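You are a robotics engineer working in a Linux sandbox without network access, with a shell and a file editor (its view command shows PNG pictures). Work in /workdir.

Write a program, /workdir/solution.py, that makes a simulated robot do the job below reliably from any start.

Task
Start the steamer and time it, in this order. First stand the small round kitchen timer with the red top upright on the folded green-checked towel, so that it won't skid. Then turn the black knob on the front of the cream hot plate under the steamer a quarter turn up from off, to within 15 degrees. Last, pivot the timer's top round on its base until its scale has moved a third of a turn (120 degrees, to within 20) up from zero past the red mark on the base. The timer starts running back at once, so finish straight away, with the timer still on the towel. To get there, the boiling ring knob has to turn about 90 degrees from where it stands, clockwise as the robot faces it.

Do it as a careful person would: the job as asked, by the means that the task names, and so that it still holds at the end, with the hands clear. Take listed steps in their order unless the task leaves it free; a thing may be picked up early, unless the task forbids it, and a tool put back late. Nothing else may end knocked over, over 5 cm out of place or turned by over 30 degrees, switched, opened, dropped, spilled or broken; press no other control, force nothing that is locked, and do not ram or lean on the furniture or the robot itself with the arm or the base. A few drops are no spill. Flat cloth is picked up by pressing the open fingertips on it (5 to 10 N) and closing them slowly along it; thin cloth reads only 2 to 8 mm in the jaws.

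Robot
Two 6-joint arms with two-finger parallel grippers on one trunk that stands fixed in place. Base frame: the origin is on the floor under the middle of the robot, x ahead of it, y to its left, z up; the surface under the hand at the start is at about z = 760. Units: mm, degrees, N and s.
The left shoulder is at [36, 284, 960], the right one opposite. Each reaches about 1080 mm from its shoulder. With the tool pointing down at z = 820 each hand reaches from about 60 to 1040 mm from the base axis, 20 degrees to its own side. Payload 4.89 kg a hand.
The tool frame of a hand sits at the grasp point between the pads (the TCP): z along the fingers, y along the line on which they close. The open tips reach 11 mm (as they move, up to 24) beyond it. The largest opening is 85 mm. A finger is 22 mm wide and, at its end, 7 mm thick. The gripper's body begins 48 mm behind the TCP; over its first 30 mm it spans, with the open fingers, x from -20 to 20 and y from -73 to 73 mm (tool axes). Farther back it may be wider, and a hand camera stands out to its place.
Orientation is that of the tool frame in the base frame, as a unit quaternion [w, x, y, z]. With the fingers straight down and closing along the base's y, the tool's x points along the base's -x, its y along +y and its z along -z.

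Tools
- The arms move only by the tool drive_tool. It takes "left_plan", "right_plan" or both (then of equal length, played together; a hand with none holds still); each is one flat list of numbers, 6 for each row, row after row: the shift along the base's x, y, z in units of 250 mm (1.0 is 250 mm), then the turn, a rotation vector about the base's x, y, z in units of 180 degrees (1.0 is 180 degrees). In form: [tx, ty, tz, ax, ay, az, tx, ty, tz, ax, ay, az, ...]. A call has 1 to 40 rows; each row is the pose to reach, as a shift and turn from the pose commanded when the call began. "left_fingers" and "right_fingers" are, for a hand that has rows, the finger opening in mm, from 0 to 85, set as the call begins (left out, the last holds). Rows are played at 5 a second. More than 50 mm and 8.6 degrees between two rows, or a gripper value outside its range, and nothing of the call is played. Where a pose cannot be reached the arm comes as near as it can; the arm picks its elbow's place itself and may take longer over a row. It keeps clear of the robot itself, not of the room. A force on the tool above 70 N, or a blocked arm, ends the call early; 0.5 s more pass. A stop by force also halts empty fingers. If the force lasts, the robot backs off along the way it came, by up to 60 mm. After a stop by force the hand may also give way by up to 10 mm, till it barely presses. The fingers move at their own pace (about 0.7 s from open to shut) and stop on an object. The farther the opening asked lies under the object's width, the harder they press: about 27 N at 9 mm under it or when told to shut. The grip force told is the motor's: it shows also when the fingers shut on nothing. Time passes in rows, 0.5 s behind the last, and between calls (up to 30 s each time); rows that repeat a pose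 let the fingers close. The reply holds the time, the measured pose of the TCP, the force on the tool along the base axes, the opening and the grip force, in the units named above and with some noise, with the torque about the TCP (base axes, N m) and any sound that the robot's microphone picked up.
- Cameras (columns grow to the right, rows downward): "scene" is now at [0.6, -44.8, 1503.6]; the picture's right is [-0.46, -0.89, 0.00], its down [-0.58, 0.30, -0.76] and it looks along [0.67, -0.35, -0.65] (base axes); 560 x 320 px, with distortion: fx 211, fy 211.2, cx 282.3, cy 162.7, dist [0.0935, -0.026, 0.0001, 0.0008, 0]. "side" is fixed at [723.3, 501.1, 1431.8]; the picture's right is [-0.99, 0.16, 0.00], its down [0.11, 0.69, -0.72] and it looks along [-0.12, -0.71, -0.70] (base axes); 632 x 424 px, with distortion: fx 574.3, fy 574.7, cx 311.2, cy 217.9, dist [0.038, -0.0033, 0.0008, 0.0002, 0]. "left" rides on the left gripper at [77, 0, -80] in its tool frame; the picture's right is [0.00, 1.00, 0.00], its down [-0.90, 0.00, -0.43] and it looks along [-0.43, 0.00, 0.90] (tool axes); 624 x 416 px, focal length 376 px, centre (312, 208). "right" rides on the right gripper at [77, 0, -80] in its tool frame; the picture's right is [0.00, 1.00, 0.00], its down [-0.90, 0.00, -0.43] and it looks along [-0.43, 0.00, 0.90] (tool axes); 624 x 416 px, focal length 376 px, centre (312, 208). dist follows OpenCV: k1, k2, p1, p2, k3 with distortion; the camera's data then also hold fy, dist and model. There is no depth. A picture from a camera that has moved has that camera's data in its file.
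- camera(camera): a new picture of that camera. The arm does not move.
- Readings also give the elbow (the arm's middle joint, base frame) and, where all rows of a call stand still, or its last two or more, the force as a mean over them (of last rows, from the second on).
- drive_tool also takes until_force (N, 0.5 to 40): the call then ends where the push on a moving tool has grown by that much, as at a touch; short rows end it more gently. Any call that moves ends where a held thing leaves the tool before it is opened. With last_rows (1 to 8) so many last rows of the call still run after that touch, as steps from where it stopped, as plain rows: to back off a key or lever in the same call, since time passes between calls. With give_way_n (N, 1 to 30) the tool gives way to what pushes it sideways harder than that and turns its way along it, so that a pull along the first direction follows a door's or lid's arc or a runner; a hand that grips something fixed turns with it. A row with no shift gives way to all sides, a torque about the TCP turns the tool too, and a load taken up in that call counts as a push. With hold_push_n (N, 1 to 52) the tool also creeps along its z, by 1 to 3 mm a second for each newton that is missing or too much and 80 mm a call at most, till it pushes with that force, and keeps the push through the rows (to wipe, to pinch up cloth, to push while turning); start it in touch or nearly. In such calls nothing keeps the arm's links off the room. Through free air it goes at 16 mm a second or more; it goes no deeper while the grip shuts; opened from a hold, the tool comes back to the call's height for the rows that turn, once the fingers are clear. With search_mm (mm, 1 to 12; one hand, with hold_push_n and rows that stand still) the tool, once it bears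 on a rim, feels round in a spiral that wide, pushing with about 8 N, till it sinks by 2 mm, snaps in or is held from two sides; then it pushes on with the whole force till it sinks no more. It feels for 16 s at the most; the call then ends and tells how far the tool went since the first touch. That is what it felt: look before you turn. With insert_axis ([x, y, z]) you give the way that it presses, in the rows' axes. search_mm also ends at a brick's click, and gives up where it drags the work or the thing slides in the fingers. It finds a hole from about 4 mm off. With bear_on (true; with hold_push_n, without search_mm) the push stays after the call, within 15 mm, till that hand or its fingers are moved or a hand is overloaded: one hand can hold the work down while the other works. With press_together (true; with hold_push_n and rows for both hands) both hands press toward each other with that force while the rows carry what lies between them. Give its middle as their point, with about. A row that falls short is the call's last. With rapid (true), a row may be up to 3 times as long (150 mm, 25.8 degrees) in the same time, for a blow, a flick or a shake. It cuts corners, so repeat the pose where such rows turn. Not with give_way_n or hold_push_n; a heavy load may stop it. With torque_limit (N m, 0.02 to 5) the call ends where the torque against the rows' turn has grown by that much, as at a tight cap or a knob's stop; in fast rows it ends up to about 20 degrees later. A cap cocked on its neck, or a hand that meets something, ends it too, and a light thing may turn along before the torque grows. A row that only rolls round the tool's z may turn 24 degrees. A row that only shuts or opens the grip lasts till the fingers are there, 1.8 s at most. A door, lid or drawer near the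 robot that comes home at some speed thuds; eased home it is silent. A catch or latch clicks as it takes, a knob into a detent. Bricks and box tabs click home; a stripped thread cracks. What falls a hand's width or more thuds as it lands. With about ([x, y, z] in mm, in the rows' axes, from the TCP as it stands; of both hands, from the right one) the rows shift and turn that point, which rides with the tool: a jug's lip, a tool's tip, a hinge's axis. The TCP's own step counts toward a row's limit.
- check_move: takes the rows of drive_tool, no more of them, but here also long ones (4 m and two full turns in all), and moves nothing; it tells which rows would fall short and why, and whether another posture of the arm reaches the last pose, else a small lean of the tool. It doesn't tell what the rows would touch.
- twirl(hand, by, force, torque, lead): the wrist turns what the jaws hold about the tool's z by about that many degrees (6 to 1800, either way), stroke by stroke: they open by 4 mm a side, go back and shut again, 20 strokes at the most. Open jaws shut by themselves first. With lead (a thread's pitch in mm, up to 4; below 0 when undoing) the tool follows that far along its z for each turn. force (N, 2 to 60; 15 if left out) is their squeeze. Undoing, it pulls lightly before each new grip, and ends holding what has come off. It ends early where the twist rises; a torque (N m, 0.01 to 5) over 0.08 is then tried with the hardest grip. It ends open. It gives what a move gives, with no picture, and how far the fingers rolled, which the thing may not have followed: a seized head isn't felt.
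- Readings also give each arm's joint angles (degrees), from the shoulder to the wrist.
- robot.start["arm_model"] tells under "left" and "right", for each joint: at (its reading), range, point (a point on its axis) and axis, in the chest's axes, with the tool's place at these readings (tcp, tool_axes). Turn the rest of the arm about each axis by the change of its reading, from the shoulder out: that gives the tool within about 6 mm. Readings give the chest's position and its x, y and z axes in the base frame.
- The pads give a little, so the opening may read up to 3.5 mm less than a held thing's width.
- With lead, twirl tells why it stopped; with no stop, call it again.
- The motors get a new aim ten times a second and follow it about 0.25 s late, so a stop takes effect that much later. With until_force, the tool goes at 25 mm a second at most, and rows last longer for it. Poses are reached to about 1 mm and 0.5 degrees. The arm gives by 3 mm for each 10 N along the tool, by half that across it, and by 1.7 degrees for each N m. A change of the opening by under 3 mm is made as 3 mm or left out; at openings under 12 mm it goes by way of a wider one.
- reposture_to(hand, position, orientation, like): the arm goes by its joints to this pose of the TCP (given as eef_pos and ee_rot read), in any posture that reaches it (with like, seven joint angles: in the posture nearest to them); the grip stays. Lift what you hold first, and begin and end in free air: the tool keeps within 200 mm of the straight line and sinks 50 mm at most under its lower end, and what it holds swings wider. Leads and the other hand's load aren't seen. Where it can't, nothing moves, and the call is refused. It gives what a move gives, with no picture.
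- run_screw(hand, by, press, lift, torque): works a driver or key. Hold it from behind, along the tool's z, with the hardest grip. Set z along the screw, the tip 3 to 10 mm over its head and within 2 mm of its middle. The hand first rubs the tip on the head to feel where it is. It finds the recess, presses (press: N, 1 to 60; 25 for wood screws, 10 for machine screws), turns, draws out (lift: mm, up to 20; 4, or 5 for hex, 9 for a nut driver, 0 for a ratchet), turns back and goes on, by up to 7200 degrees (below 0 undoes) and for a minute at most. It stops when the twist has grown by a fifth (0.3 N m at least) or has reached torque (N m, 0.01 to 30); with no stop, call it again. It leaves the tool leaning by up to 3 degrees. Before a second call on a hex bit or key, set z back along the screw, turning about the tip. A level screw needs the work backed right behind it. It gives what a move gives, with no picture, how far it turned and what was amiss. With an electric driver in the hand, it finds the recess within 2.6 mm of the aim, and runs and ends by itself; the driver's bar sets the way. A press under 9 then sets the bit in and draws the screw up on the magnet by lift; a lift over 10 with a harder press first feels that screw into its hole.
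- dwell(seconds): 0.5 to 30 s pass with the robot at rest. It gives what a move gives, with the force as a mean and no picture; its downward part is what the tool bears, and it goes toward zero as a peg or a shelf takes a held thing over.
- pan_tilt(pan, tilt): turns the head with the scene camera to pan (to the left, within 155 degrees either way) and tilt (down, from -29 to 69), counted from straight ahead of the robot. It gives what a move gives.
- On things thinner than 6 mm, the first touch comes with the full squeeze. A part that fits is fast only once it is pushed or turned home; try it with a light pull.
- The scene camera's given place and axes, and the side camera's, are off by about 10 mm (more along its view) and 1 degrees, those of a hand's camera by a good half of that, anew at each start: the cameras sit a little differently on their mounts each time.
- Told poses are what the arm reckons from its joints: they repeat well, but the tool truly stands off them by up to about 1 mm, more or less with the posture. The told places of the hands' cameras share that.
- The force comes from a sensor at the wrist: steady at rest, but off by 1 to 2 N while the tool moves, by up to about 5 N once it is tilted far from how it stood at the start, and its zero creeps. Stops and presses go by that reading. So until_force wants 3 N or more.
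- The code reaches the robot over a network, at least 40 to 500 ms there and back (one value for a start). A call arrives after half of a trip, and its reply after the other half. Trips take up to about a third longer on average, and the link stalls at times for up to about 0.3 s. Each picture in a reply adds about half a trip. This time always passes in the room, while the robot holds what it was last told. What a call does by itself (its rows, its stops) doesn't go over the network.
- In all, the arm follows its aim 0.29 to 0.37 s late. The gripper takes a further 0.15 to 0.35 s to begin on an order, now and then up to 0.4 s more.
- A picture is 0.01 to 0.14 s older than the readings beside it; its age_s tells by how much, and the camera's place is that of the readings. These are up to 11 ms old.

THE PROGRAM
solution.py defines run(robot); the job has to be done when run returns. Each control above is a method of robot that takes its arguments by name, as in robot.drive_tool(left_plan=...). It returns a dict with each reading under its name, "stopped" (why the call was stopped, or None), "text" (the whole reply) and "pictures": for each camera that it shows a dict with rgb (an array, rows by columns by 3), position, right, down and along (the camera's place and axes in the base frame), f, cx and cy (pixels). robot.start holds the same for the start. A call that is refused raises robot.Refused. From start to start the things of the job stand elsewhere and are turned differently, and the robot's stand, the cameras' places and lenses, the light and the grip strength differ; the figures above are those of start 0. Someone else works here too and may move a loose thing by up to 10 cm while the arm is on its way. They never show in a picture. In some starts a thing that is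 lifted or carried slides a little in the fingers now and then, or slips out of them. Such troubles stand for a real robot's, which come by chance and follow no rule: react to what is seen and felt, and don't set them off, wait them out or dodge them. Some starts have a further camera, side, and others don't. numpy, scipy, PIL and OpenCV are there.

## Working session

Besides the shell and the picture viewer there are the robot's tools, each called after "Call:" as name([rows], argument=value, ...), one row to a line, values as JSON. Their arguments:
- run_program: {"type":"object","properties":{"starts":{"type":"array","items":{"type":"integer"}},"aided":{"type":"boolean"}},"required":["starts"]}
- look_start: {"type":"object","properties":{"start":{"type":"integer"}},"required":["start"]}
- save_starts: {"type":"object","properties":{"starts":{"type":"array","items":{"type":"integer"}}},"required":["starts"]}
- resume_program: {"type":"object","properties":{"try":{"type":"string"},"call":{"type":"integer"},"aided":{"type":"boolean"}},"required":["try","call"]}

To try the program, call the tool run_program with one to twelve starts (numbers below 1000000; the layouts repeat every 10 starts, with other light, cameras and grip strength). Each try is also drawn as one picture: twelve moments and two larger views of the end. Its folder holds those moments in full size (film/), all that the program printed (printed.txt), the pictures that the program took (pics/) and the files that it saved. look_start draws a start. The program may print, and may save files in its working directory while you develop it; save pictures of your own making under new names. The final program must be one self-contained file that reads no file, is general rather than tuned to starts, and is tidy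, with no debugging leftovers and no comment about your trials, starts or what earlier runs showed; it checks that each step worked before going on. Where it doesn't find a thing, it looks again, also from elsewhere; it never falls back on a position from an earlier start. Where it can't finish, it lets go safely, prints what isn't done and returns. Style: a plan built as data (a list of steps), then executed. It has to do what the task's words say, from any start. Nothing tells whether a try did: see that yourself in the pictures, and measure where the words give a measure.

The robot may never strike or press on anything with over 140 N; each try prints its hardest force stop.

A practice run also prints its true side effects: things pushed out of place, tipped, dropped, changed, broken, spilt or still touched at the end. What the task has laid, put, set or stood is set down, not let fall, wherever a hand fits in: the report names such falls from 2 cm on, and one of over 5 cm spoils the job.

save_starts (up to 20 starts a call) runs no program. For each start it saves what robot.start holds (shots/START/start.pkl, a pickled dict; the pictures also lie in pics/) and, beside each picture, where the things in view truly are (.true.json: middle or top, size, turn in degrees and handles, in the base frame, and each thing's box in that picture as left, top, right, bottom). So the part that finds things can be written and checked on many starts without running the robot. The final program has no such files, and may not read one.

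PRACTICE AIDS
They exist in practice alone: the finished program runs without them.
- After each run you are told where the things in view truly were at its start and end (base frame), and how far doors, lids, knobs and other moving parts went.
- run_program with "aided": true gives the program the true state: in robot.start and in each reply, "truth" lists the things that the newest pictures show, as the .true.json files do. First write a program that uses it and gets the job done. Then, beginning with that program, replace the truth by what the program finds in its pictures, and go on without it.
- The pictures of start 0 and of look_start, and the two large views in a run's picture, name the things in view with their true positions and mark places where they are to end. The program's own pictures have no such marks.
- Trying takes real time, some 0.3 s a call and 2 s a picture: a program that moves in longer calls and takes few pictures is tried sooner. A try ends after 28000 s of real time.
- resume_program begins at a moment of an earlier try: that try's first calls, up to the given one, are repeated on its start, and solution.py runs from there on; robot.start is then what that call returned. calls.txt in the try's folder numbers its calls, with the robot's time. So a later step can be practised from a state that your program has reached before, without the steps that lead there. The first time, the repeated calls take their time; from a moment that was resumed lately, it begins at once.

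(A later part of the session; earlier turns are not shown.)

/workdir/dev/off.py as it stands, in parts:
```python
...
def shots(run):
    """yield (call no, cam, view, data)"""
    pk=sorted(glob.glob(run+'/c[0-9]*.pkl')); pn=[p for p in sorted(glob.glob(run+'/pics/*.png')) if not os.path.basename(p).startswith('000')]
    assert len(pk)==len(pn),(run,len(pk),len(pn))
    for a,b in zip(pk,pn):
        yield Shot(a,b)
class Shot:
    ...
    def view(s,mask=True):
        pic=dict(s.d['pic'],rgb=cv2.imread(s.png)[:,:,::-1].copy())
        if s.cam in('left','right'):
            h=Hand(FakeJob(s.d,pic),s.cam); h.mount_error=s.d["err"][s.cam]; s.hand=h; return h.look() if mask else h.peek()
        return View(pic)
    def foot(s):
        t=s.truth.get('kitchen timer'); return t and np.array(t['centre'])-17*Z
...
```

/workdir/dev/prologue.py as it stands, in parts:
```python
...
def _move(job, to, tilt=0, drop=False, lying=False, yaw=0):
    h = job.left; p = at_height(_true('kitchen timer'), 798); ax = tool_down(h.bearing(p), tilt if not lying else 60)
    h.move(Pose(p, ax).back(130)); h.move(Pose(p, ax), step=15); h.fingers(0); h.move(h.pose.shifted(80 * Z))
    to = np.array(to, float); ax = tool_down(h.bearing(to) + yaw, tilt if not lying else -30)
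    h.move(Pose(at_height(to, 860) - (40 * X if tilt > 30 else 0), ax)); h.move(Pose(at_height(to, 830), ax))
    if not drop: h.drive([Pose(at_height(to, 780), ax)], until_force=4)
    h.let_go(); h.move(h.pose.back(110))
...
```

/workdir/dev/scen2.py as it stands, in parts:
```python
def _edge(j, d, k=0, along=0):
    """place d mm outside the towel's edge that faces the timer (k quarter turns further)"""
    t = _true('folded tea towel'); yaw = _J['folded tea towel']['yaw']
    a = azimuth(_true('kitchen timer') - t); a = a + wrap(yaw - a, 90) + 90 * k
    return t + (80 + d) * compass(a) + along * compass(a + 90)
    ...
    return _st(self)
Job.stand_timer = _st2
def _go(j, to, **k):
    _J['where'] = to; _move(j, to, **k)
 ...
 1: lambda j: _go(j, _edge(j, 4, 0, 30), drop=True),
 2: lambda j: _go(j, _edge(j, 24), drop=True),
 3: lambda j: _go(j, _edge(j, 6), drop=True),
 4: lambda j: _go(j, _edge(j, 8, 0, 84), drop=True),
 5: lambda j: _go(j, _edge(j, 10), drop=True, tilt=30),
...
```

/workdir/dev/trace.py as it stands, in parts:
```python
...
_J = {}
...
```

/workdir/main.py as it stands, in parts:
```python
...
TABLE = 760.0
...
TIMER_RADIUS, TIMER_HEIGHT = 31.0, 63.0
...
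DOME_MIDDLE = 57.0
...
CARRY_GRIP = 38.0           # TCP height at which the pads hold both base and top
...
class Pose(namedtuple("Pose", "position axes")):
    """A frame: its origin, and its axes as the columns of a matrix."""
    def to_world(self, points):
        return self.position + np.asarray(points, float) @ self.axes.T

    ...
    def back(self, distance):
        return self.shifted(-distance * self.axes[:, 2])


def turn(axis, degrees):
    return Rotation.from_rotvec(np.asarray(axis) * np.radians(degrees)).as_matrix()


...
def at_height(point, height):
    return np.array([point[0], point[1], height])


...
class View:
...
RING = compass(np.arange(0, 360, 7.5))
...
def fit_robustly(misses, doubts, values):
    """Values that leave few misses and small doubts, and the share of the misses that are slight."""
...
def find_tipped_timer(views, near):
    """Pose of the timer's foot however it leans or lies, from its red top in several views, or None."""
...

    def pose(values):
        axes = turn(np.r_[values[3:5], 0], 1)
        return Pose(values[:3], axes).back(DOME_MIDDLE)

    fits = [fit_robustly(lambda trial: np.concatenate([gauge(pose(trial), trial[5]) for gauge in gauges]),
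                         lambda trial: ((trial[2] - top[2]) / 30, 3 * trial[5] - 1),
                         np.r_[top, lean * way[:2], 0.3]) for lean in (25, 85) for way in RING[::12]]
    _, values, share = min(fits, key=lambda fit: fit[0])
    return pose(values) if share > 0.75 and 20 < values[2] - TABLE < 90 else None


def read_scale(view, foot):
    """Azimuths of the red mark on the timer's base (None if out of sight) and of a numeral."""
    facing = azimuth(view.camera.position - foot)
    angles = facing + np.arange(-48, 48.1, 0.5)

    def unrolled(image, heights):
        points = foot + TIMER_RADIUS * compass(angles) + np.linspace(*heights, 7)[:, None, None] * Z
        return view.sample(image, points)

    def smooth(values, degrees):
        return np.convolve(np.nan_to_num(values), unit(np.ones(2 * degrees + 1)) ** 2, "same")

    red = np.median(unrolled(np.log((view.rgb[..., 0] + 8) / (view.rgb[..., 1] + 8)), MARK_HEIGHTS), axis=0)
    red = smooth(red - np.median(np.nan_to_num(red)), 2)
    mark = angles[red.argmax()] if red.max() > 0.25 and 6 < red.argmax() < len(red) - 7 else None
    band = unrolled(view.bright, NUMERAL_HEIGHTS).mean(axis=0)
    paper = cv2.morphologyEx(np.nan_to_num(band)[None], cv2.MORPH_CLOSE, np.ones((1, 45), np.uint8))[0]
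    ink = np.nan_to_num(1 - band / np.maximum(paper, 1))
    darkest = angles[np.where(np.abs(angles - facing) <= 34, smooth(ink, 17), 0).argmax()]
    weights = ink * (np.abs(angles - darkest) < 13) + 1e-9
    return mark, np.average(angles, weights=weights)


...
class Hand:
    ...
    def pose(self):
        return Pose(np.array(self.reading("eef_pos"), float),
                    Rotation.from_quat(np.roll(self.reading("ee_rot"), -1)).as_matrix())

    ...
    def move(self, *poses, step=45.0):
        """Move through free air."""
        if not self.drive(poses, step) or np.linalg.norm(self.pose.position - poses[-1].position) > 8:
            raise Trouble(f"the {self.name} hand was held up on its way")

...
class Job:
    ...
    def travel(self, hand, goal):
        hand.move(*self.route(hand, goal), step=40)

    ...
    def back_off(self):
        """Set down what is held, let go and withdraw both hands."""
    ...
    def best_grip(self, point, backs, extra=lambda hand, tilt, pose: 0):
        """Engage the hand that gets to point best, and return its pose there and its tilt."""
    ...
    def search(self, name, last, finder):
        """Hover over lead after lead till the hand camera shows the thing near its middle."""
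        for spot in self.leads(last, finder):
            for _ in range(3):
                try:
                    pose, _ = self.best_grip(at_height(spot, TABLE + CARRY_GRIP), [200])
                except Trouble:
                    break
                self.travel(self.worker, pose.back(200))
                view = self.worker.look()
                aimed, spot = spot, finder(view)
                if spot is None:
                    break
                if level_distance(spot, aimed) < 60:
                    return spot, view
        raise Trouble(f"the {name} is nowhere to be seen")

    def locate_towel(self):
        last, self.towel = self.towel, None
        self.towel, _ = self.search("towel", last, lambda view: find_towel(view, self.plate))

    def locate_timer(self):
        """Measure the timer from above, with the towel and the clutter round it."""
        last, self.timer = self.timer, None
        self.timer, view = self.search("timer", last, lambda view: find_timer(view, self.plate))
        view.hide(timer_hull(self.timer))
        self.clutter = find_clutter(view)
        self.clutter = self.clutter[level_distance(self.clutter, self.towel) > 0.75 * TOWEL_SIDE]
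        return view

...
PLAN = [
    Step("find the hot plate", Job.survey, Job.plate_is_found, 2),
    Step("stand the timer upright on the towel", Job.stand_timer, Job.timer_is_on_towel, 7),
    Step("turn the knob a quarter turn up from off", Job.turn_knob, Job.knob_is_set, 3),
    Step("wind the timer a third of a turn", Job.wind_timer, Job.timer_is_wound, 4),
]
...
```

Call:
run_program(starts=[140,141,142,143,144,145,146,147,148,149], aided=true)

```text
start 140: the program ran to its end; ended at 550 s after 277 calls; force stops 0; side effects: none; picture: runs/016_start140/film.png
truly, at the start (base frame, mm): kitchen timer middle [665.0, 81.0, 777.0], turned 26.0 degrees; folded tea towel middle [607.0, -107.0, 768.0], turned -96.0 degrees; boiling ring knob middle [870.0, -160.0, 805.0], turned to 0.0 degrees (shut 0.0, open 165.0); dial middle [665.0, 81.0, 808.0], turned to 0.0 degrees (shut 0.0, open 355.0); dish cloth middle [794.0, -429.0, 774.0], its own corners [[708.0, -463.0, 761.0], [808.0, -326.0, 762.0], [894.0, -396.0, 761.0], [719.0, -528.0, 762.0]], 33% lying open; teaspoon middle [785.0, 215.0, 767.0], turned 7.0 degrees; cheese bowl middle [785.0, 348.0, 794.0], turned -50.0 degrees
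truly, at the end (base frame, mm): kitchen timer middle [615.0, -17.0, 787.0], turned 14.0 degrees; folded tea towel middle [607.0, -107.0, 768.0], turned -96.0 degrees; boiling ring knob middle [870.0, -160.0, 805.0], turned to 0.0 degrees (shut 0.0, open 165.0); dial middle [616.0, -5.0, 815.0], turned to 0.9 degrees (shut 0.0, open 355.0); cheese bowl middle [785.0, 348.0, 794.0], turned -50.0 degrees; fully topped muffin tin middle [952.0, 448.0, 776.0], turned 127.0 degrees; teaspoon middle [785.0, 215.0, 767.0], turned 7.0 degrees; part-topped muffin tin middle [840.0, 598.0, 776.0], turned 127.0 degrees; pastry brush middle [1135.0, 515.0, 766.0], turned -82.0 degrees; anthurium leaf middle [1140.0, 627.0, 930.0], turned to 0.1 degrees (shut -25.0, open 35.0); butter bowl middle [1057.0, 637.0, 782.0], turned -90.0 degrees; anthurium flower middle [1176.0, 643.0, 1108.0], turned to 0.0 degrees (shut -25.0, open 35.0); dish cloth middle [794.0, -429.0, 774.0], its own corners [[708.0, -463.0, 761.0], [808.0, -326.0, 762.0], [894.0, -396.0, 761.0], [719.0, -528.0, 762.0]], 33% lying open; spare muffin tin middle [1285.0, 250.0, 776.0], turned 3.0 degrees
truly, parts that move: boiling ring knob turns from 0 (shut) to 165 (open) degrees: 0 at the start, 0 to 0 on the way, 0 at the end; dial turns from 0 (shut) to 355 (open) degrees: 0 at the start, 0 to 0.9 on the way, 0.9 at the end; anthurium leaf turns from -25 (shut) to 35 (open) degrees: 0.1 at the start, 0.1 to 0.1 on the way, 0.1 at the end; anthurium flower turns from -25 (shut) to 35 (open) degrees: 0 at the start, 0 to 0 on the way, 0 at the end
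Trying to stand the timer upright on the towel: the left hand has no free way.
Trying to stand the timer upright on the towel: the left hand has no free way.
Trying to stand the timer upright on the towel: the left hand has no free way.
Trying to stand the timer upright on the towel: the left hand has no free way.
Trying to stand the timer upright on the towel: the left hand has no free way.
Trying to stand the timer upright on the towel: the left hand has no free way.
Trying to stand the timer upright on the towel: the left hand has no free way.
Not done: stand the timer upright on the towel.

start 141: the program ran to its end; ended at 665 s after 336 calls; force stops 0; side effects: none; picture: runs/016_start141/film.png
truly, at the start (base frame, mm): kitchen timer middle [793.0, 84.0, 777.0], turned 118.0 degrees; folded tea towel middle [619.0, -186.0, 768.0], turned -156.0 degrees; boiling ring knob middle [920.0, -160.0, 805.0], turned to 0.0 degrees (shut 0.0, open 165.0); dial middle [793.0, 84.0, 808.0], turned to 0.0 degrees (shut 0.0, open 355.0); cheese bowl middle [835.0, 348.0, 794.0], turned -50.0 degrees; dish cloth middle [844.0, -429.0, 774.0], its own corners [[758.0, -463.0, 761.0], [858.0, -326.0, 762.0], [944.0, -396.0, 761.0], [769.0, -528.0, 762.0]], 33% lying open; teaspoon middle [835.0, 215.0, 767.0], turned 7.0 degrees
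truly, at the end (base frame, mm): kitchen timer middle [689.0, -121.0, 787.0], turned 106.0 degrees; folded tea towel middle [619.0, -186.0, 768.0], turned -156.0 degrees; boiling ring knob middle [920.0, -160.0, 805.0], turned to 0.0 degrees (shut 0.0, open 165.0); dial middle [701.0, -116.0, 815.0], turned to 0.0 degrees (shut 0.0, open 355.0); dish cloth middle [844.0, -429.0, 774.0], its own corners [[758.0, -463.0, 761.0], [858.0, -326.0, 762.0], [944.0, -396.0, 761.0], [769.0, -528.0, 762.0]], 33% lying open; lower steamer tray middle [1110.0, -160.0, 1090.0], turned -90.0 degrees; steamer pot middle [1110.0, -160.0, 961.0], turned -90.0 degrees; boiling ring middle [1110.0, -160.0, 809.0], turned -90.0 degrees; steamer lid middle [1110.0, -160.0, 1224.0], turned -90.0 degrees
truly, parts that move: boiling ring knob turns from 0 (shut) to 165 (open) degrees: 0 at the start, 0 to 0 on the way, 0 at the end; dial turns from 0 (shut) to 355 (open) degrees: 0 at the start, 0 to 0 on the way, 0 at the end; anthurium leaf turns from -25 (shut) to 35 (open) degrees: 0.1 at the start, 0.1 to 0.1 on the way, 0.1 at the end; anthurium leaf turns from -25 (shut) to 35 (open) degrees: 0.1 at the start, 0.1 to 0.1 on the way, 0.1 at the end; anthurium flower turns from -25 (shut) to 35 (open) degrees: 0 at the start, 0 to 0 on the way, 0 at the end
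Trying to stand the timer upright on the towel: the timer is nowhere to be seen.
Trying to stand the timer upright on the towel: the timer is nowhere to be seen.
Trying to stand the timer upright on the towel: the timer is nowhere to be seen.
Trying to stand the timer upright on the towel: the timer is nowhere to be seen.
Trying to stand the timer upright on the towel: the timer is nowhere to be seen.
Trying to stand the timer upright on the towel: the timer is nowhere to be seen.
Trying to stand the timer upright on the towel: the timer is nowhere to be seen.
Not done: stand the timer upright on the towel.

start 142: the program ran to its end; ended at 73 s after 49 calls; force stops 0; side effects: none; picture: runs/016_start142/film.png
truly, at the start (base frame, mm): kitchen timer middle [606.0, 111.0, 777.0], turned -83.0 degrees; folded tea towel middle [563.0, -151.0, 768.0], turned 124.0 degrees; boiling ring knob middle [870.0, -160.0, 805.0], turned to 0.0 degrees (shut 0.0, open 165.0); dial middle [606.0, 111.0, 808.0], turned to 0.0 degrees (shut 0.0, open 355.0); cheese bowl middle [785.0, 348.0, 794.0], turned -50.0 degrees; teaspoon middle [785.0, 215.0, 767.0], turned 7.0 degrees; dish cloth middle [794.0, -429.0, 774.0], its own corners [[708.0, -464.0, 761.0], [808.0, -326.0, 762.0], [894.0, -397.0, 761.0], [718.0, -528.0, 762.0]], 33% lying open; fully topped muffin tin middle [952.0, 448.0, 776.0], turned 127.0 degrees
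truly, at the end (base frame, mm): kitchen timer middle [567.0, -157.0, 794.0], turned -103.0 degrees; folded tea towel middle [566.0, -155.0, 768.0], turned 124.0 degrees; boiling ring knob middle [870.0, -160.0, 805.0], turned to 0.0 degrees (shut 0.0, open 165.0); dial middle [567.0, -157.0, 824.0], turned to 0.0 degrees (shut 0.0, open 355.0); dish cloth middle [794.0, -429.0, 774.0], its own corners [[708.0, -464.0, 761.0], [808.0, -326.0, 762.0], [894.0, -397.0, 761.0], [718.0, -528.0, 762.0]], 33% lying open
truly, parts that move: boiling ring knob turns from 0 (shut) to 165 (open) degrees: 0 at the start, 0 to 0 on the way, 0 at the end; dial turns from 0 (shut) to 355 (open) degrees: 0 at the start, 0 to 0 on the way, 0 at the end
The timer stands on the towel and runs, and the hot plate is on.

start 143: the program ran to its end; ended at 619 s after 309 calls; force stops 0; side effects: none; picture: runs/016_start143/film.png
truly, at the start (base frame, mm): kitchen timer middle [709.0, 191.0, 777.0], turned -81.0 degrees; folded tea towel middle [617.0, 33.0, 768.0], turned 121.0 degrees; boiling ring knob middle [920.0, -160.0, 805.0], turned to 0.0 degrees (shut 0.0, open 165.0); dial middle [709.0, 191.0, 808.0], turned to 0.0 degrees (shut 0.0, open 355.0); cheese bowl middle [835.0, 348.0, 794.0], turned -50.0 degrees; teaspoon middle [835.0, 215.0, 767.0], turned 7.0 degrees
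truly, at the end (base frame, mm): kitchen timer middle [697.0, 79.0, 788.0], turned -82.0 degrees; folded tea towel middle [617.0, 33.0, 768.0], turned 121.0 degrees; boiling ring knob middle [920.0, -160.0, 805.0], turned to 0.0 degrees (shut 0.0, open 165.0); dial middle [708.0, 86.0, 815.0], turned to 0.0 degrees (shut 0.0, open 355.0); dish cloth middle [844.0, -429.0, 774.0], its own corners [[758.0, -464.0, 761.0], [858.0, -326.0, 762.0], [944.0, -397.0, 761.0], [768.0, -528.0, 762.0]], 33% lying open; lower steamer tray middle [1110.0, -160.0, 1090.0], turned -90.0 degrees; steamer pot middle [1110.0, -160.0, 961.0], turned -90.0 degrees; boiling ring middle [1110.0, -160.0, 809.0], turned -90.0 degrees; steamer lid middle [1110.0, -160.0, 1224.0], turned -90.0 degrees
truly, parts that move: boiling ring knob turns from 0 (shut) to 165 (open) degrees: 0 at the start, 0 to 0 on the way, 0 at the end; dial turns from 0 (shut) to 355 (open) degrees: 0 at the start, 0 to 0 on the way, 0 at the end; anthurium flower turns from -25 (shut) to 35 (open) degrees: 0 at the start, 0 to 0 on the way, 0 at the end; anthurium leaf turns from -25 (shut) to 35 (open) degrees: 0.1 at the start, 0.1 to 0.1 on the way, 0.1 at the end; anthurium leaf turns from -25 (shut) to 35 (open) degrees: 0.1 at the start, 0.1 to 0.1 on the way, 0.1 at the end
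Trying to stand the timer upright on the towel: the timer is nowhere to be seen.
Trying to stand the timer upright on the towel: the timer is nowhere to be seen.
Trying to stand the timer upright on the towel: the timer is nowhere to be seen.
Trying to stand the timer upright on the towel: the timer is nowhere to be seen.
Trying to stand the timer upright on the towel: the timer is nowhere to be seen.
Trying to stand the timer upright on the towel: the timer is nowhere to be seen.
Trying to stand the timer upright on the towel: the timer is nowhere to be seen.
Not done: stand the timer upright on the towel.

start 144: the program ran to its end; ended at 193 s after 113 calls; force stops 0; side effects: none; picture: runs/016_start144/film.png
truly, at the start (base frame, mm): kitchen timer middle [614.0, 247.0, 777.0], turned -103.0 degrees; folded tea towel middle [598.0, -47.0, 768.0], turned -1.0 degrees; boiling ring knob middle [920.0, -160.0, 805.0], turned to 0.0 degrees (shut 0.0, open 165.0); dial middle [614.0, 247.0, 808.0], turned to 0.0 degrees (shut 0.0, open 355.0); cheese bowl middle [835.0, 348.0, 794.0], turned -50.0 degrees; teaspoon middle [835.0, 215.0, 767.0], turned 7.0 degrees; dish cloth middle [844.0, -429.0, 774.0], its own corners [[758.0, -464.0, 761.0], [858.0, -326.0, 762.0], [944.0, -397.0, 761.0], [768.0, -528.0, 762.0]], 33% lying open
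truly, at the end (base frame, mm): kitchen timer middle [592.0, -50.0, 794.0], turned -127.0 degrees; folded tea towel middle [598.0, -48.0, 768.0], turned -1.0 degrees; boiling ring knob middle [920.0, -160.0, 805.0], turned to 0.0 degrees (shut 0.0, open 165.0); dial middle [592.0, -50.0, 824.0], turned to 1.0 degrees (shut 0.0, open 355.0); dish cloth middle [844.0, -429.0, 774.0], its own corners [[758.0, -464.0, 761.0], [858.0, -326.0, 762.0], [944.0, -397.0, 761.0], [768.0, -528.0, 762.0]], 33% lying open; teaspoon middle [835.0, 215.0, 767.0], turned 7.0 degrees
truly, parts that move: boiling ring knob turns from 0 (shut) to 165 (open) degrees: 0 at the start, 0 to 0 on the way, 0 at the end; dial turns from 0 (shut) to 355 (open) degrees: 0 at the start, 0 to 3.1 on the way, 1 at the end
Trying to stand the timer upright on the towel: the timer is no longer where it was.
Trying to stand the timer upright on the towel: the left hand was held up on its way.
Trying to stand the timer upright on the towel: there is no room to take the tipped timer.
Trying to stand the timer upright on the towel: there is no room to take the tipped timer.
Trying to stand the timer upright on the towel: there is no room to take the tipped timer.
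Trying to stand the timer upright on the towel: there is no room to take the tipped timer.
The timer stands on the towel and runs, and the hot plate is on.

start 145: the program crashed; ended at 14 s after 7 calls; force stops 0; side effects: none; picture: runs/016_start145/film.png
truly, at the start (base frame, mm): kitchen timer middle [979.0, 148.0, 777.0], turned 180.0 degrees; folded tea towel middle [668.0, 60.0, 768.0], turned 69.0 degrees; boiling ring knob middle [970.0, -160.0, 805.0], turned to 0.0 degrees (shut 0.0, open 165.0); dial middle [979.0, 148.0, 808.0], turned to 0.0 degrees (shut 0.0, open 355.0); cheese bowl middle [885.0, 348.0, 794.0], turned -50.0 degrees; teaspoon middle [885.0, 215.0, 767.0], turned 7.0 degrees; dish cloth middle [894.0, -430.0, 774.0], its own corners [[808.0, -464.0, 761.0], [908.0, -326.0, 762.0], [994.0, -397.0, 761.0], [818.0, -528.0, 762.0]], 33% lying open
truly, at the end (base frame, mm): kitchen timer middle [824.0, 64.0, 777.0], turned 172.0 degrees; folded tea towel middle [668.0, 60.0, 768.0], turned 69.0 degrees; boiling ring knob middle [970.0, -160.0, 805.0], turned to 0.0 degrees (shut 0.0, open 165.0); dial middle [824.0, 64.0, 808.0], turned to 0.0 degrees (shut 0.0, open 355.0); teaspoon middle [885.0, 215.0, 767.0], turned 7.0 degrees; cheese bowl middle [885.0, 348.0, 794.0], turned -50.0 degrees
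truly, parts that move: boiling ring knob turns from 0 (shut) to 165 (open) degrees: 0 at the start, 0 to 0 on the way, 0 at the end; dial turns from 0 (shut) to 355 (open) degrees: 0 at the start, 0 to 0 on the way, 0 at the end
Traceback (most recent call last):
  File "solution.py", line 1270, in run
    SCENARIOS[key](job)
    ~~~~~~~~~~~~~~^^^^^
  File "solution.py", line 1295, in <lambda>
    5: lambda j: _go(j, _edge(j, 10), drop=True, tilt=30),
                 ~~~^^^^^^^^^^^^^^^^^^^^^^^^^^^^^^^^^^^^^
  File "solution.py", line 1286, in _go
    _J['where'] = to; _move(j, to, **k)
                      ~~~~~^^^^^^^^^^^^
  File "solution.py", line 1252, in _move
    h.move(Pose(at_height(to, 860) - (40 * X if tilt > 30 else 0), ax)); h.move(Pose(at_height(to, 830), ax))
    ~~~~~~^^^^^^^^^^^^^^^^^^^^^^^^^^^^^^^^^^^^^^^^^^^^^^^^^^^^^^^^^^^^^
  File "solution.py", line 559, in move
    raise Trouble(f"the {self.name} hand was held up on its way")
<run_path>.Trouble: the left hand was held up on its way

start 146: the program ran to its end; ended at 631 s after 299 calls; force stops 0; side effects: timer tipped; picture: runs/016_start146/film.png
truly, at the start (base frame, mm): kitchen timer middle [701.0, 159.0, 777.0], turned 45.0 degrees; folded tea towel middle [651.0, -56.0, 768.0], turned 13.0 degrees; boiling ring knob middle [970.0, -160.0, 805.0], turned to 0.0 degrees (shut 0.0, open 165.0); dial middle [701.0, 159.0, 808.0], turned to 0.0 degrees (shut 0.0, open 355.0); dish cloth middle [894.0, -429.0, 774.0], its own corners [[808.0, -463.0, 761.0], [908.0, -326.0, 762.0], [994.0, -396.0, 761.0], [819.0, -528.0, 762.0]], 33% lying open
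truly, at the end (base frame, mm): kitchen timer middle [600.0, 84.0, 791.0], turned 70.0 degrees; folded tea towel middle [651.0, -56.0, 768.0], turned 13.0 degrees; boiling ring knob middle [970.0, -160.0, 805.0], turned to 0.0 degrees (shut 0.0, open 165.0); dial middle [629.0, 74.0, 791.0], turned to 0.0 degrees (shut 0.0, open 355.0); dish cloth middle [894.0, -429.0, 774.0], its own corners [[808.0, -463.0, 761.0], [908.0, -326.0, 762.0], [994.0, -396.0, 761.0], [819.0, -528.0, 762.0]], 33% lying open; lower steamer tray middle [1160.0, -160.0, 1090.0], turned -90.0 degrees; steamer pot middle [1160.0, -160.0, 961.0], turned -90.0 degrees; boiling ring middle [1160.0, -160.0, 809.0], turned -90.0 degrees; steamer lid middle [1160.0, -160.0, 1224.0], turned -90.0 degrees
truly, parts that move: boiling ring knob turns from 0 (shut) to 165 (open) degrees: 0 at the start, 0 to 0 on the way, 0 at the end; dial turns from 0 (shut) to 355 (open) degrees: 0 at the start, 0 to 0 on the way, 0 at the end; anthurium leaf turns from -25 (shut) to 35 (open) degrees: 0.1 at the start, 0.1 to 0.1 on the way, 0.1 at the end
Trying to stand the timer upright on the towel: the timer is nowhere to be seen.
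Trying to stand the timer upright on the towel: the timer is nowhere to be seen.
Trying to stand the timer upright on the towel: the timer is nowhere to be seen.
Trying to stand the timer upright on the towel: the timer is nowhere to be seen.
Trying to stand the timer upright on the towel: the timer is nowhere to be seen.
Trying to stand the timer upright on the towel: the timer is nowhere to be seen.
Trying to stand the timer upright on the towel: the timer is nowhere to be seen.
Not done: stand the timer upright on the towel.

start 147: the program crashed; ended at 21 s after 11 calls; force stops 0; side effects: timer tipped; tray lower was pushed out of place; tray lower is still touched; picture: runs/016_start147/film.png
truly, at the start (base frame, mm): kitchen timer middle [799.0, 120.0, 777.0], turned 68.0 degrees; folded tea towel middle [676.0, -74.0, 768.0], turned 54.0 degrees; boiling ring knob middle [870.0, -160.0, 805.0], turned to 0.0 degrees (shut 0.0, open 165.0); dial middle [799.0, 120.0, 808.0], turned to 0.0 degrees (shut 0.0, open 355.0); cheese bowl middle [785.0, 348.0, 794.0], turned -50.0 degrees; teaspoon middle [785.0, 215.0, 767.0], turned 7.0 degrees; dish cloth middle [794.0, -429.0, 774.0], its own corners [[708.0, -464.0, 761.0], [808.0, -326.0, 762.0], [894.0, -397.0, 761.0], [718.0, -528.0, 762.0]], 33% lying open
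truly, at the end (base frame, mm): kitchen timer middle [667.0, -63.0, 807.0], turned 103.0 degrees; folded tea towel middle [676.0, -74.0, 768.0], turned 54.0 degrees; boiling ring knob middle [870.0, -160.0, 805.0], turned to 0.0 degrees (shut 0.0, open 165.0); dial middle [697.0, -56.0, 807.0], turned to -0.0 degrees (shut 0.0, open 355.0); teaspoon middle [785.0, 215.0, 767.0], turned 7.0 degrees; boiling ring middle [1060.0, -160.0, 809.0], turned -90.0 degrees; steamer pot middle [1066.0, -159.0, 961.0], turned -92.0 degrees; dish cloth middle [794.0, -429.0, 774.0], its own corners [[708.0, -464.0, 761.0], [808.0, -326.0, 762.0], [894.0, -397.0, 761.0], [718.0, -528.0, 762.0]], 33% lying open; lower steamer tray middle [1075.0, -164.0, 1102.0], turned -92.0 degrees; cheese bowl middle [785.0, 348.0, 794.0], turned -50.0 degrees
truly, parts that move: boiling ring knob turns from 0 (shut) to 165 (open) degrees: 0 at the start, 0 to 0 on the way, 0 at the end; dial turns from 0 (shut) to 355 (open) degrees: 0 at the start, 0 to 0 on the way, -0 at the end
Traceback (most recent call last):
  File "solution.py", line 1270, in run
    SCENARIOS[key](job)
    ~~~~~~~~~~~~~~^^^^^
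  File "solution.py", line 1297, in <lambda>
    7: lambda j: _go(j, _edge(j, -60), lying=True, yaw=40),
                 ~~~^^^^^^^^^^^^^^^^^^^^^^^^^^^^^^^^^^^^^^
  File "solution.py", line 1286, in _go
    _J['where'] = to; _move(j, to, **k)
                      ~~~~~^^^^^^^^^^^^
  File "solution.py", line 1254, in _move
    h.let_go(); h.move(h.pose.back(110))
                ~~~~~~^^^^^^^^^^^^^^^^^^
  File "solution.py", line 559, in move
    raise Trouble(f"the {self.name} hand was held up on its way")
<run_path>.Trouble: the left hand was held up on its way

start 148: the program ran to its end; ended at 592 s after 302 calls; force stops 0; side effects: none; picture: runs/016_start148/film.png
truly, at the start (base frame, mm): kitchen timer middle [817.0, -65.0, 777.0], turned -68.0 degrees; folded tea towel middle [645.0, -126.0, 768.0], turned 120.0 degrees; boiling ring knob middle [920.0, -160.0, 805.0], turned to 0.0 degrees (shut 0.0, open 165.0); dial middle [817.0, -65.0, 808.0], turned to 0.0 degrees (shut 0.0, open 355.0); dish cloth middle [844.0, -429.0, 774.0], its own corners [[758.0, -464.0, 761.0], [858.0, -326.0, 762.0], [944.0, -397.0, 761.0], [768.0, -528.0, 762.0]], 33% lying open; teaspoon middle [835.0, 215.0, 767.0], turned 7.0 degrees; cheese bowl middle [835.0, 348.0, 794.0], turned -50.0 degrees
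truly, at the end (base frame, mm): kitchen timer middle [696.0, -203.0, 787.0], turned -104.0 degrees; folded tea towel middle [645.0, -126.0, 768.0], turned 120.0 degrees; boiling ring knob middle [920.0, -160.0, 805.0], turned to 0.0 degrees (shut 0.0, open 165.0); dial middle [702.0, -214.0, 815.0], turned to 1.0 degrees (shut 0.0, open 355.0); dish cloth middle [844.0, -429.0, 774.0], its own corners [[758.0, -464.0, 761.0], [858.0, -326.0, 762.0], [944.0, -397.0, 761.0], [768.0, -528.0, 762.0]], 33% lying open; lower steamer tray middle [1110.0, -160.0, 1090.0], turned -90.0 degrees; steamer pot middle [1110.0, -160.0, 961.0], turned -90.0 degrees; boiling ring middle [1110.0, -160.0, 809.0], turned -90.0 degrees; steamer lid middle [1110.0, -160.0, 1224.0], turned -90.0 degrees
truly, parts that move: boiling ring knob turns from 0 (shut) to 165 (open) degrees: 0 at the start, 0 to 0 on the way, 0 at the end; dial turns from 0 (shut) to 355 (open) degrees: 0 at the start, 0 to 1.1 on the way, 1 at the end; anthurium leaf turns from -25 (shut) to 35 (open) degrees: 0.1 at the start, 0.1 to 0.1 on the way, 0.1 at the end; anthurium leaf turns from -25 (shut) to 35 (open) degrees: 0.1 at the start, 0.1 to 0.1 on the way, 0.1 at the end; anthurium flower turns from -25 (shut) to 35 (open) degrees: 0 at the start, 0 to 0 on the way, 0 at the end
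Trying to stand the timer upright on the towel: the timer is nowhere to be seen.
Trying to stand the timer upright on the towel: the timer is nowhere to be seen.
Trying to stand the timer upright on the towel: the timer is nowhere to be seen.
Trying to stand the timer upright on the towel: the timer is nowhere to be seen.
Trying to stand the timer upright on the towel: the timer is nowhere to be seen.
Trying to stand the timer upright on the towel: the timer is nowhere to be seen.
Trying to stand the timer upright on the towel: the timer is nowhere to be seen.
Not done: stand the timer upright on the towel.

start 149: the program ran to its end; ended at 496 s after 254 calls; force stops 0; side effects: timer tipped; picture: runs/016_start149/film.png
truly, at the start (base frame, mm): kitchen timer middle [625.0, 199.0, 777.0], turned 129.0 degrees; folded tea towel middle [579.0, -50.0, 768.0], turned 103.0 degrees; boiling ring knob middle [870.0, -160.0, 805.0], turned to 0.0 degrees (shut 0.0, open 165.0); dial middle [625.0, 199.0, 808.0], turned to 0.0 degrees (shut 0.0, open 355.0); dish cloth middle [794.0, -429.0, 774.0], its own corners [[708.0, -464.0, 761.0], [808.0, -326.0, 762.0], [894.0, -397.0, 761.0], [718.0, -528.0, 762.0]], 33% lying open; teaspoon middle [785.0, 215.0, 767.0], turned 7.0 degrees; cheese bowl middle [785.0, 348.0, 794.0], turned -50.0 degrees
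truly, at the end (base frame, mm): kitchen timer middle [547.0, 96.0, 791.0], turned 8.0 degrees; folded tea towel middle [579.0, -50.0, 768.0], turned 103.0 degrees; boiling ring knob middle [870.0, -160.0, 805.0], turned to 0.0 degrees (shut 0.0, open 165.0); dial middle [551.0, 66.0, 791.0], turned to 0.3 degrees (shut 0.0, open 355.0); cheese bowl middle [785.0, 348.0, 794.0], turned -50.0 degrees; fully topped muffin tin middle [952.0, 448.0, 776.0], turned 127.0 degrees; teaspoon middle [785.0, 215.0, 767.0], turned 7.0 degrees; part-topped muffin tin middle [840.0, 598.0, 776.0], turned 127.0 degrees; pastry brush middle [1135.0, 515.0, 766.0], turned -82.0 degrees; anthurium leaf middle [1140.0, 627.0, 930.0], turned to 0.1 degrees (shut -25.0, open 35.0); butter bowl middle [1057.0, 637.0, 782.0], turned -90.0 degrees; dish cloth middle [794.0, -429.0, 774.0], its own corners [[708.0, -464.0, 761.0], [808.0, -326.0, 762.0], [894.0, -397.0, 761.0], [718.0, -528.0, 762.0]], 33% lying open; spare muffin tin middle [1285.0, 250.0, 776.0], turned 3.0 degrees
truly, parts that move: boiling ring knob turns from 0 (shut) to 165 (open) degrees: 0 at the start, 0 to 0 on the way, 0 at the end; dial turns from 0 (shut) to 355 (open) degrees: 0 at the start, 0 to 0.3 on the way, 0.3 at the end; anthurium leaf turns from -25 (shut) to 35 (open) degrees: 0.1 at the start, 0.1 to 0.1 on the way, 0.1 at the end
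Trying to stand the timer upright on the towel: the left hand has no free way.
Trying to stand the timer upright on the towel: the left hand has no free way.
Trying to stand the timer upright on the towel: the left hand has no free way.
Trying to stand the timer upright on the towel: the left hand has no free way.
Trying to stand the timer upright on the towel: the left hand has no free way.
Trying to stand the timer upright on the towel: the left hand has no free way.
Trying to stand the timer upright on the towel: the left hand has no free way.
Not done: stand the timer upright on the towel.
```

```bash
cd /workdir && cut -c1-200 runs/016_start144/trace.txt | grep -v "best_grip\|find_towel" | head -60; echo; cut -c1-200 runs/016_start142/trace.txt | grep -v "best_grip\|find_towel" | head -30; tail -5 runs/016_start145/trace.txt | cut -c1-200
```

```text
[5 10s] fingers ('left', (0,), 61.2, 24.1, [0.7, -0.2, -0.1], [613.6, 247.0, 798.1])
[9 16s] MOVED kitchen timer [516.0, 42.0, 809.0] [512.0, 39.0, 786.0] 20
[9 16s] fingers ('left', (85.0,), 85.2, 0.0, [0.3, 0.3, 0.2], [516.1, 42.5, 829.8])
[11 19s] PROLOGUE DONE 4
[13 21s] fit_camera_mount left (array([-4.7,  2.1,  6.5,  0.3, -0.2, -0.3]), 1.0, 69)
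[15 24s] fit_camera_mount right (array([ 1.3,  8.9,  0.6, -1.6, -1.7,  1.6]), 0.51, 72)
[17 26s] fit_camera_mount right (array([-4.7,  5.6,  1.2,  0.3, -0.1, -0.1]), 1.0, 72)
[21 34s] find_plate right ('[ 931.8 -159.   805.3] err [2.8 1.  0.3]', -0.0)
[29 48s] find_timer scene [490.1  56.6 767.7] err [-21.9  17.6  -1.3] tilt 20
[31 51s] find_timer left [500.8  47.6 774.4] err [-11.2   8.6   5.4] tilt 20
[34 55s] find_timer left None tilt 20
[43 70s] find_tipped_timer left ((array([511.9,  38.6, 782.2]), array([-7.5,  7.1, 29.2]), 19), array([512.,  39., 786.]), array([-8.,  7., 28.]), 20)
[46 83s] fingers ('left', (0,), 61.2, 23.9, [0.9, 0.1, -0.1], [506.5, 43.4, 801.9])
[47 85s] STOP stopped in row 5 (left hand): the held thing left the tool; the commanded pose i
[50 90s] fingers ('left', (85.0,), 85.2, 0.2, [0.2, 0.5, 0.4], [519.4, 31.1, 1017.8])
[58 102s] find_tipped_timer left ((array([495.4,  53.6, 847.7]), array([  6. ,  -4.9, -30. ]), 165), array([510.,  41., 785.]), array([-7.,  7., 29.]), 19)
[66 117s] find_tipped_timer left ((array([495.6,  53.8, 846.6]), array([  5.9,  -5.2, -30. ]), 165), array([510.,  41., 785.]), array([-7.,  7., 29.]), 19)
[74 131s] find_tipped_timer left ((array([495.5,  53.5, 846.8]), array([  6. ,  -4.9, -30. ]), 166), array([510.,  41., 785.]), array([-7.,  7., 29.]), 19)
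[82 146s] find_tipped_timer left ((array([495.4,  53.7, 847.3]), array([  5.9,  -5.1, -30. ]), 165), array([510.,  41., 785.]), array([-7.,  7., 29.]), 19)
[90 160s] find_tipped_timer left ((array([509.2,  40.8, 781. ]), array([-6.6,  6.8, 29.5]), 18), array([510.,  41., 785.]), array([-7.,  7., 29.]), 19)
[93 173s] fingers ('left', (0,), 61.6, 23.5, [0.2, 0.2, 0.0], [504.8, 45.2, 800.2])
[96 176s] find_timer left [497.2  52.7 768.6] err [ 0.2 -0.3  0.6] tilt 1
[98 178s] find_timer left [497.1  52.6 795.3] err [ 0.1 -0.4  0.3] tilt 1
[100 179s] find_timer left [515.8  33.  794.3] err [-0.2 -0.   0.3] tilt 0
[102 181s] find_timer left [532.6  13.4 795.6] err [-0.4  0.4  0.6] tilt 0
[104 182s] find_timer left [552.2  -6.  794.9] err [ 0.2 -0.  -0.1] tilt 0
[106 184s] find_timer left [572.  -28.7 794.6] err [0.  0.3 0.6] tilt 0
[108 185s] find_timer left [591.9 -49.9 795. ] err [-0.1  0.1 -0. ] tilt 0
[109 188s] STOP stopped in row 1 (left hand): the force on the tool changed by as much as was as
[110 189s] fingers ('left', (85.0,), 85.2, 0.0, [0.6, 1.0, 0.3], [600.4, -54.8, 842.4])
[113 192s] find_timer left [590.4 -48.7 778.9] err [-1.6  1.3  1.9] tilt 0

[5 9s] fingers ('left', (0,), 61.7, 22.0, [0.6, -0.3, 0.5], [606.6, 110.9, 797.8])
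[9 15s] MOVED kitchen timer [505.0, -64.0, 810.0] [503.0, -62.0, 777.0] 0
[9 15s] fingers ('left', (85.0,), 85.2, 0.0, [0.1, -0.4, 0.2], [505.4, -64.1, 830.1])
[11 19s] PROLOGUE DONE 2
[13 21s] fit_camera_mount left (array([ 1.3, -0.8, -8.7,  0.7, -0.1, -0. ]), 0.99, 72)
[15 23s] fit_camera_mount right (array([-1.6,  8.7,  6.6, -0.2, -0.2,  0.1]), 0.91, 66)
[18 30s] find_plate right ('[ 879.2 -160.3  805.2] err [ 0.2 -0.3  0.2]', -0.0)
[26 44s] find_timer scene [497.2 -62.1 765.9] err [-5.8 -0.1  5.9] tilt 0
[28 48s] find_timer left [502.6 -61.1 758.4] err [-0.4  0.9 -1.6] tilt 0
[31 52s] find_timer left [502.9 -61.5 759.6] err [-0.1  0.5 -0.4] tilt 0
[33 56s] find_timer left [502.1 -61.6 761.6] err [-0.9  0.4  1.6] tilt 0
[34 58s] fingers ('left', (0,), 61.7, 21.9, [0.0, -0.2, 0.5], [503.6, -61.5, 797.5])
[36 60s] find_timer left [501.9 -60.8 797.3] err [-1.1  0.2  2.3] tilt 0
[38 61s] find_timer left [517.8 -84.7 794.4] err [-1.2  0.3  1.4] tilt 0
[40 63s] find_timer left [ 534.8 -108.2  795.4] err [-1.2  0.8  1.4] tilt 0
[42 64s] find_timer left [ 550.3 -131.7  794.8] err [-0.7  0.3  1.8] tilt 1
[44 66s] find_timer left [ 566.4 -156.9  795.1] err [-0.6  0.1  1.1] tilt 0
[45 68s] STOP stopped in row 1 (left hand): the force on the tool changed by as much as was as
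[46 70s] fingers ('left', (85.0,), 85.2, 0.0, [-0.1, -0.4, 0.9], [567.3, -157.4, 814.2])
[49 73s] find_timer left [ 566.6 -156.   775.7] err [-0.4  1.  -1.3] tilt 0
[5 11s] fingers ('left', (0,), 61.2, 42.7, [-0.9, 0.0, 0.4], [979.5, 147.9, 798.3])
[7 14s] MOVED kitchen timer [979.0, 148.0, 857.0] [824.0, 64.0, 777.0] 0
[7 14s] STOP stopped in row 7 (left hand): the held thing left the tool; the commanded pose i
```

```bash
cd /workdir && python - <<'E'
s=open('main.py').read()
old=s[s.index('    def pose(values):\n        axes = turn(np.r_[values[3:5]'):s.index('def read_scale(view, foot)')]
new='''    def pose(values):
        return Pose(values[:3], turn(np.r_[values[3:5], 0], 1)).back(DOME_MIDDLE)

    def doubts(values):
        lowest = pose(values).to_world(TIMER_RADIUS * RING)[:, 2].min()
        return (lowest - TABLE - 4) / 8, 3 * values[5] - 1

    fits = [fit_robustly(lambda trial: np.concatenate([gauge(pose(trial), trial[5]) for gauge in gauges]),
                         doubts, np.r_[top, lean * way[:2], 0.3]) for lean in (25, 85) for way in RING[::12]]
    _, values, share = min(fits, key=lambda fit: fit[0])
    return pose(values) if share > 0.75 and abs(doubts(values)[0]) < 3 else None


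'''
s=s.replace(old,new)
s=s.replace('''                    pose, _ = self.best_grip(at_height(spot, TABLE + CARRY_GRIP), [200])
                except Trouble:
                    break
                self.travel(self.worker, pose.back(200))
''','''                    pose, _ = self.best_grip(at_height(spot, TABLE + CARRY_GRIP), [200])
                    route = self.route(self.worker, pose.back(200))
                except Trouble:
                    break
                self.worker.move(*route, step=40)
''')
s=s.replace('''        last, self.towel = self.towel, None
        self.towel, _ = self.search("towel", last, lambda''','''        self.towel, _ = self.search("towel", self.towel, lambda''')
s=s.replace('''        last, self.timer = self.timer, None
        self.timer, view = self.search("timer", last, lambda''','''        self.timer, view = self.search("timer", self.timer, lambda''')
open('main.py','w').write(s)
s=open('dev/scen2.py').read()
s=s.replace("Job.stand_timer = _st2","PLAN[1] = PLAN[1]._replace(action=_st2, tries=3)")
s=s.replace("""    _J['where'] = to; _move(j, to, **k)""","""    _J['where'] = to
    try: _move(j, to, **k)
    except Trouble as e: print('prologue', e); j.back_off()""")
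s=s.replace("7: lambda j: _go(j, _edge(j, -60), lying=True, yaw=40)","7: lambda j: _go(j, _edge(j, 14), drop=True)")
s=s.replace("2: lambda j: _go(j, _edge(j, 24), drop=True)","2: lambda j: _go(j, _edge(j, 9, 1), drop=True)")
s=s.replace("4: lambda j: _go(j, _edge(j, 8, 0, 84), drop=True)","4: lambda j: _go(j, _edge(j, -45), lying=True, yaw=70)")
open('dev/scen2.py','w').write(s)
E
cat main.py dev/trace.py dev/prologue.py dev/scen2.py > solution.py; python - <<'E'
import sys; sys.path.insert(0,'/workdir/dev')
from off import *
import time
for run,ns in (('runs/014_start133',(34,36,23)),('runs/014_start136',(30,38,40)),('runs/016_start144',(54,56,58)),('runs/016_start144',(62,64,66))):
    S=[s for s in shots(run) if s.n in ns]
    t=time.time(); r=find_tipped_timer([s.view() for s in S],S[-1].foot()); T=S[-1].truth
    print(len(S),time.time()-t, r and (r.to_world(17*Z), r.axes[:,2]*31), T['kitchen timer']['centre'], np.subtract(T['dial']['centre'],T['kitchen timer']['centre']))
E
```

```text
3 0.6849842071533203 (array([572.4, 106.9, 787.3]), array([-8.2, 11.8, 27.5])) [571.0, 107.0, 788.0] [-7. 12. 27.]
3 0.507258415222168 (array([627.1,  40.3, 788.4]), array([-3. ,  9.9, 29.2])) [627.0, 39.0, 786.0] [-3. 10. 29.]
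3 0.3935840129852295 (array([509.7,  41. , 782. ]), array([-7.1,  6.7, 29.4])) [510.0, 41.0, 785.0] [-7.  7. 29.]
3 0.561129093170166 (array([509.4,  41. , 780.9]), array([-6.8,  6.5, 29.5])) [510.0, 41.0, 785.0] [-7.  7. 29.]
```

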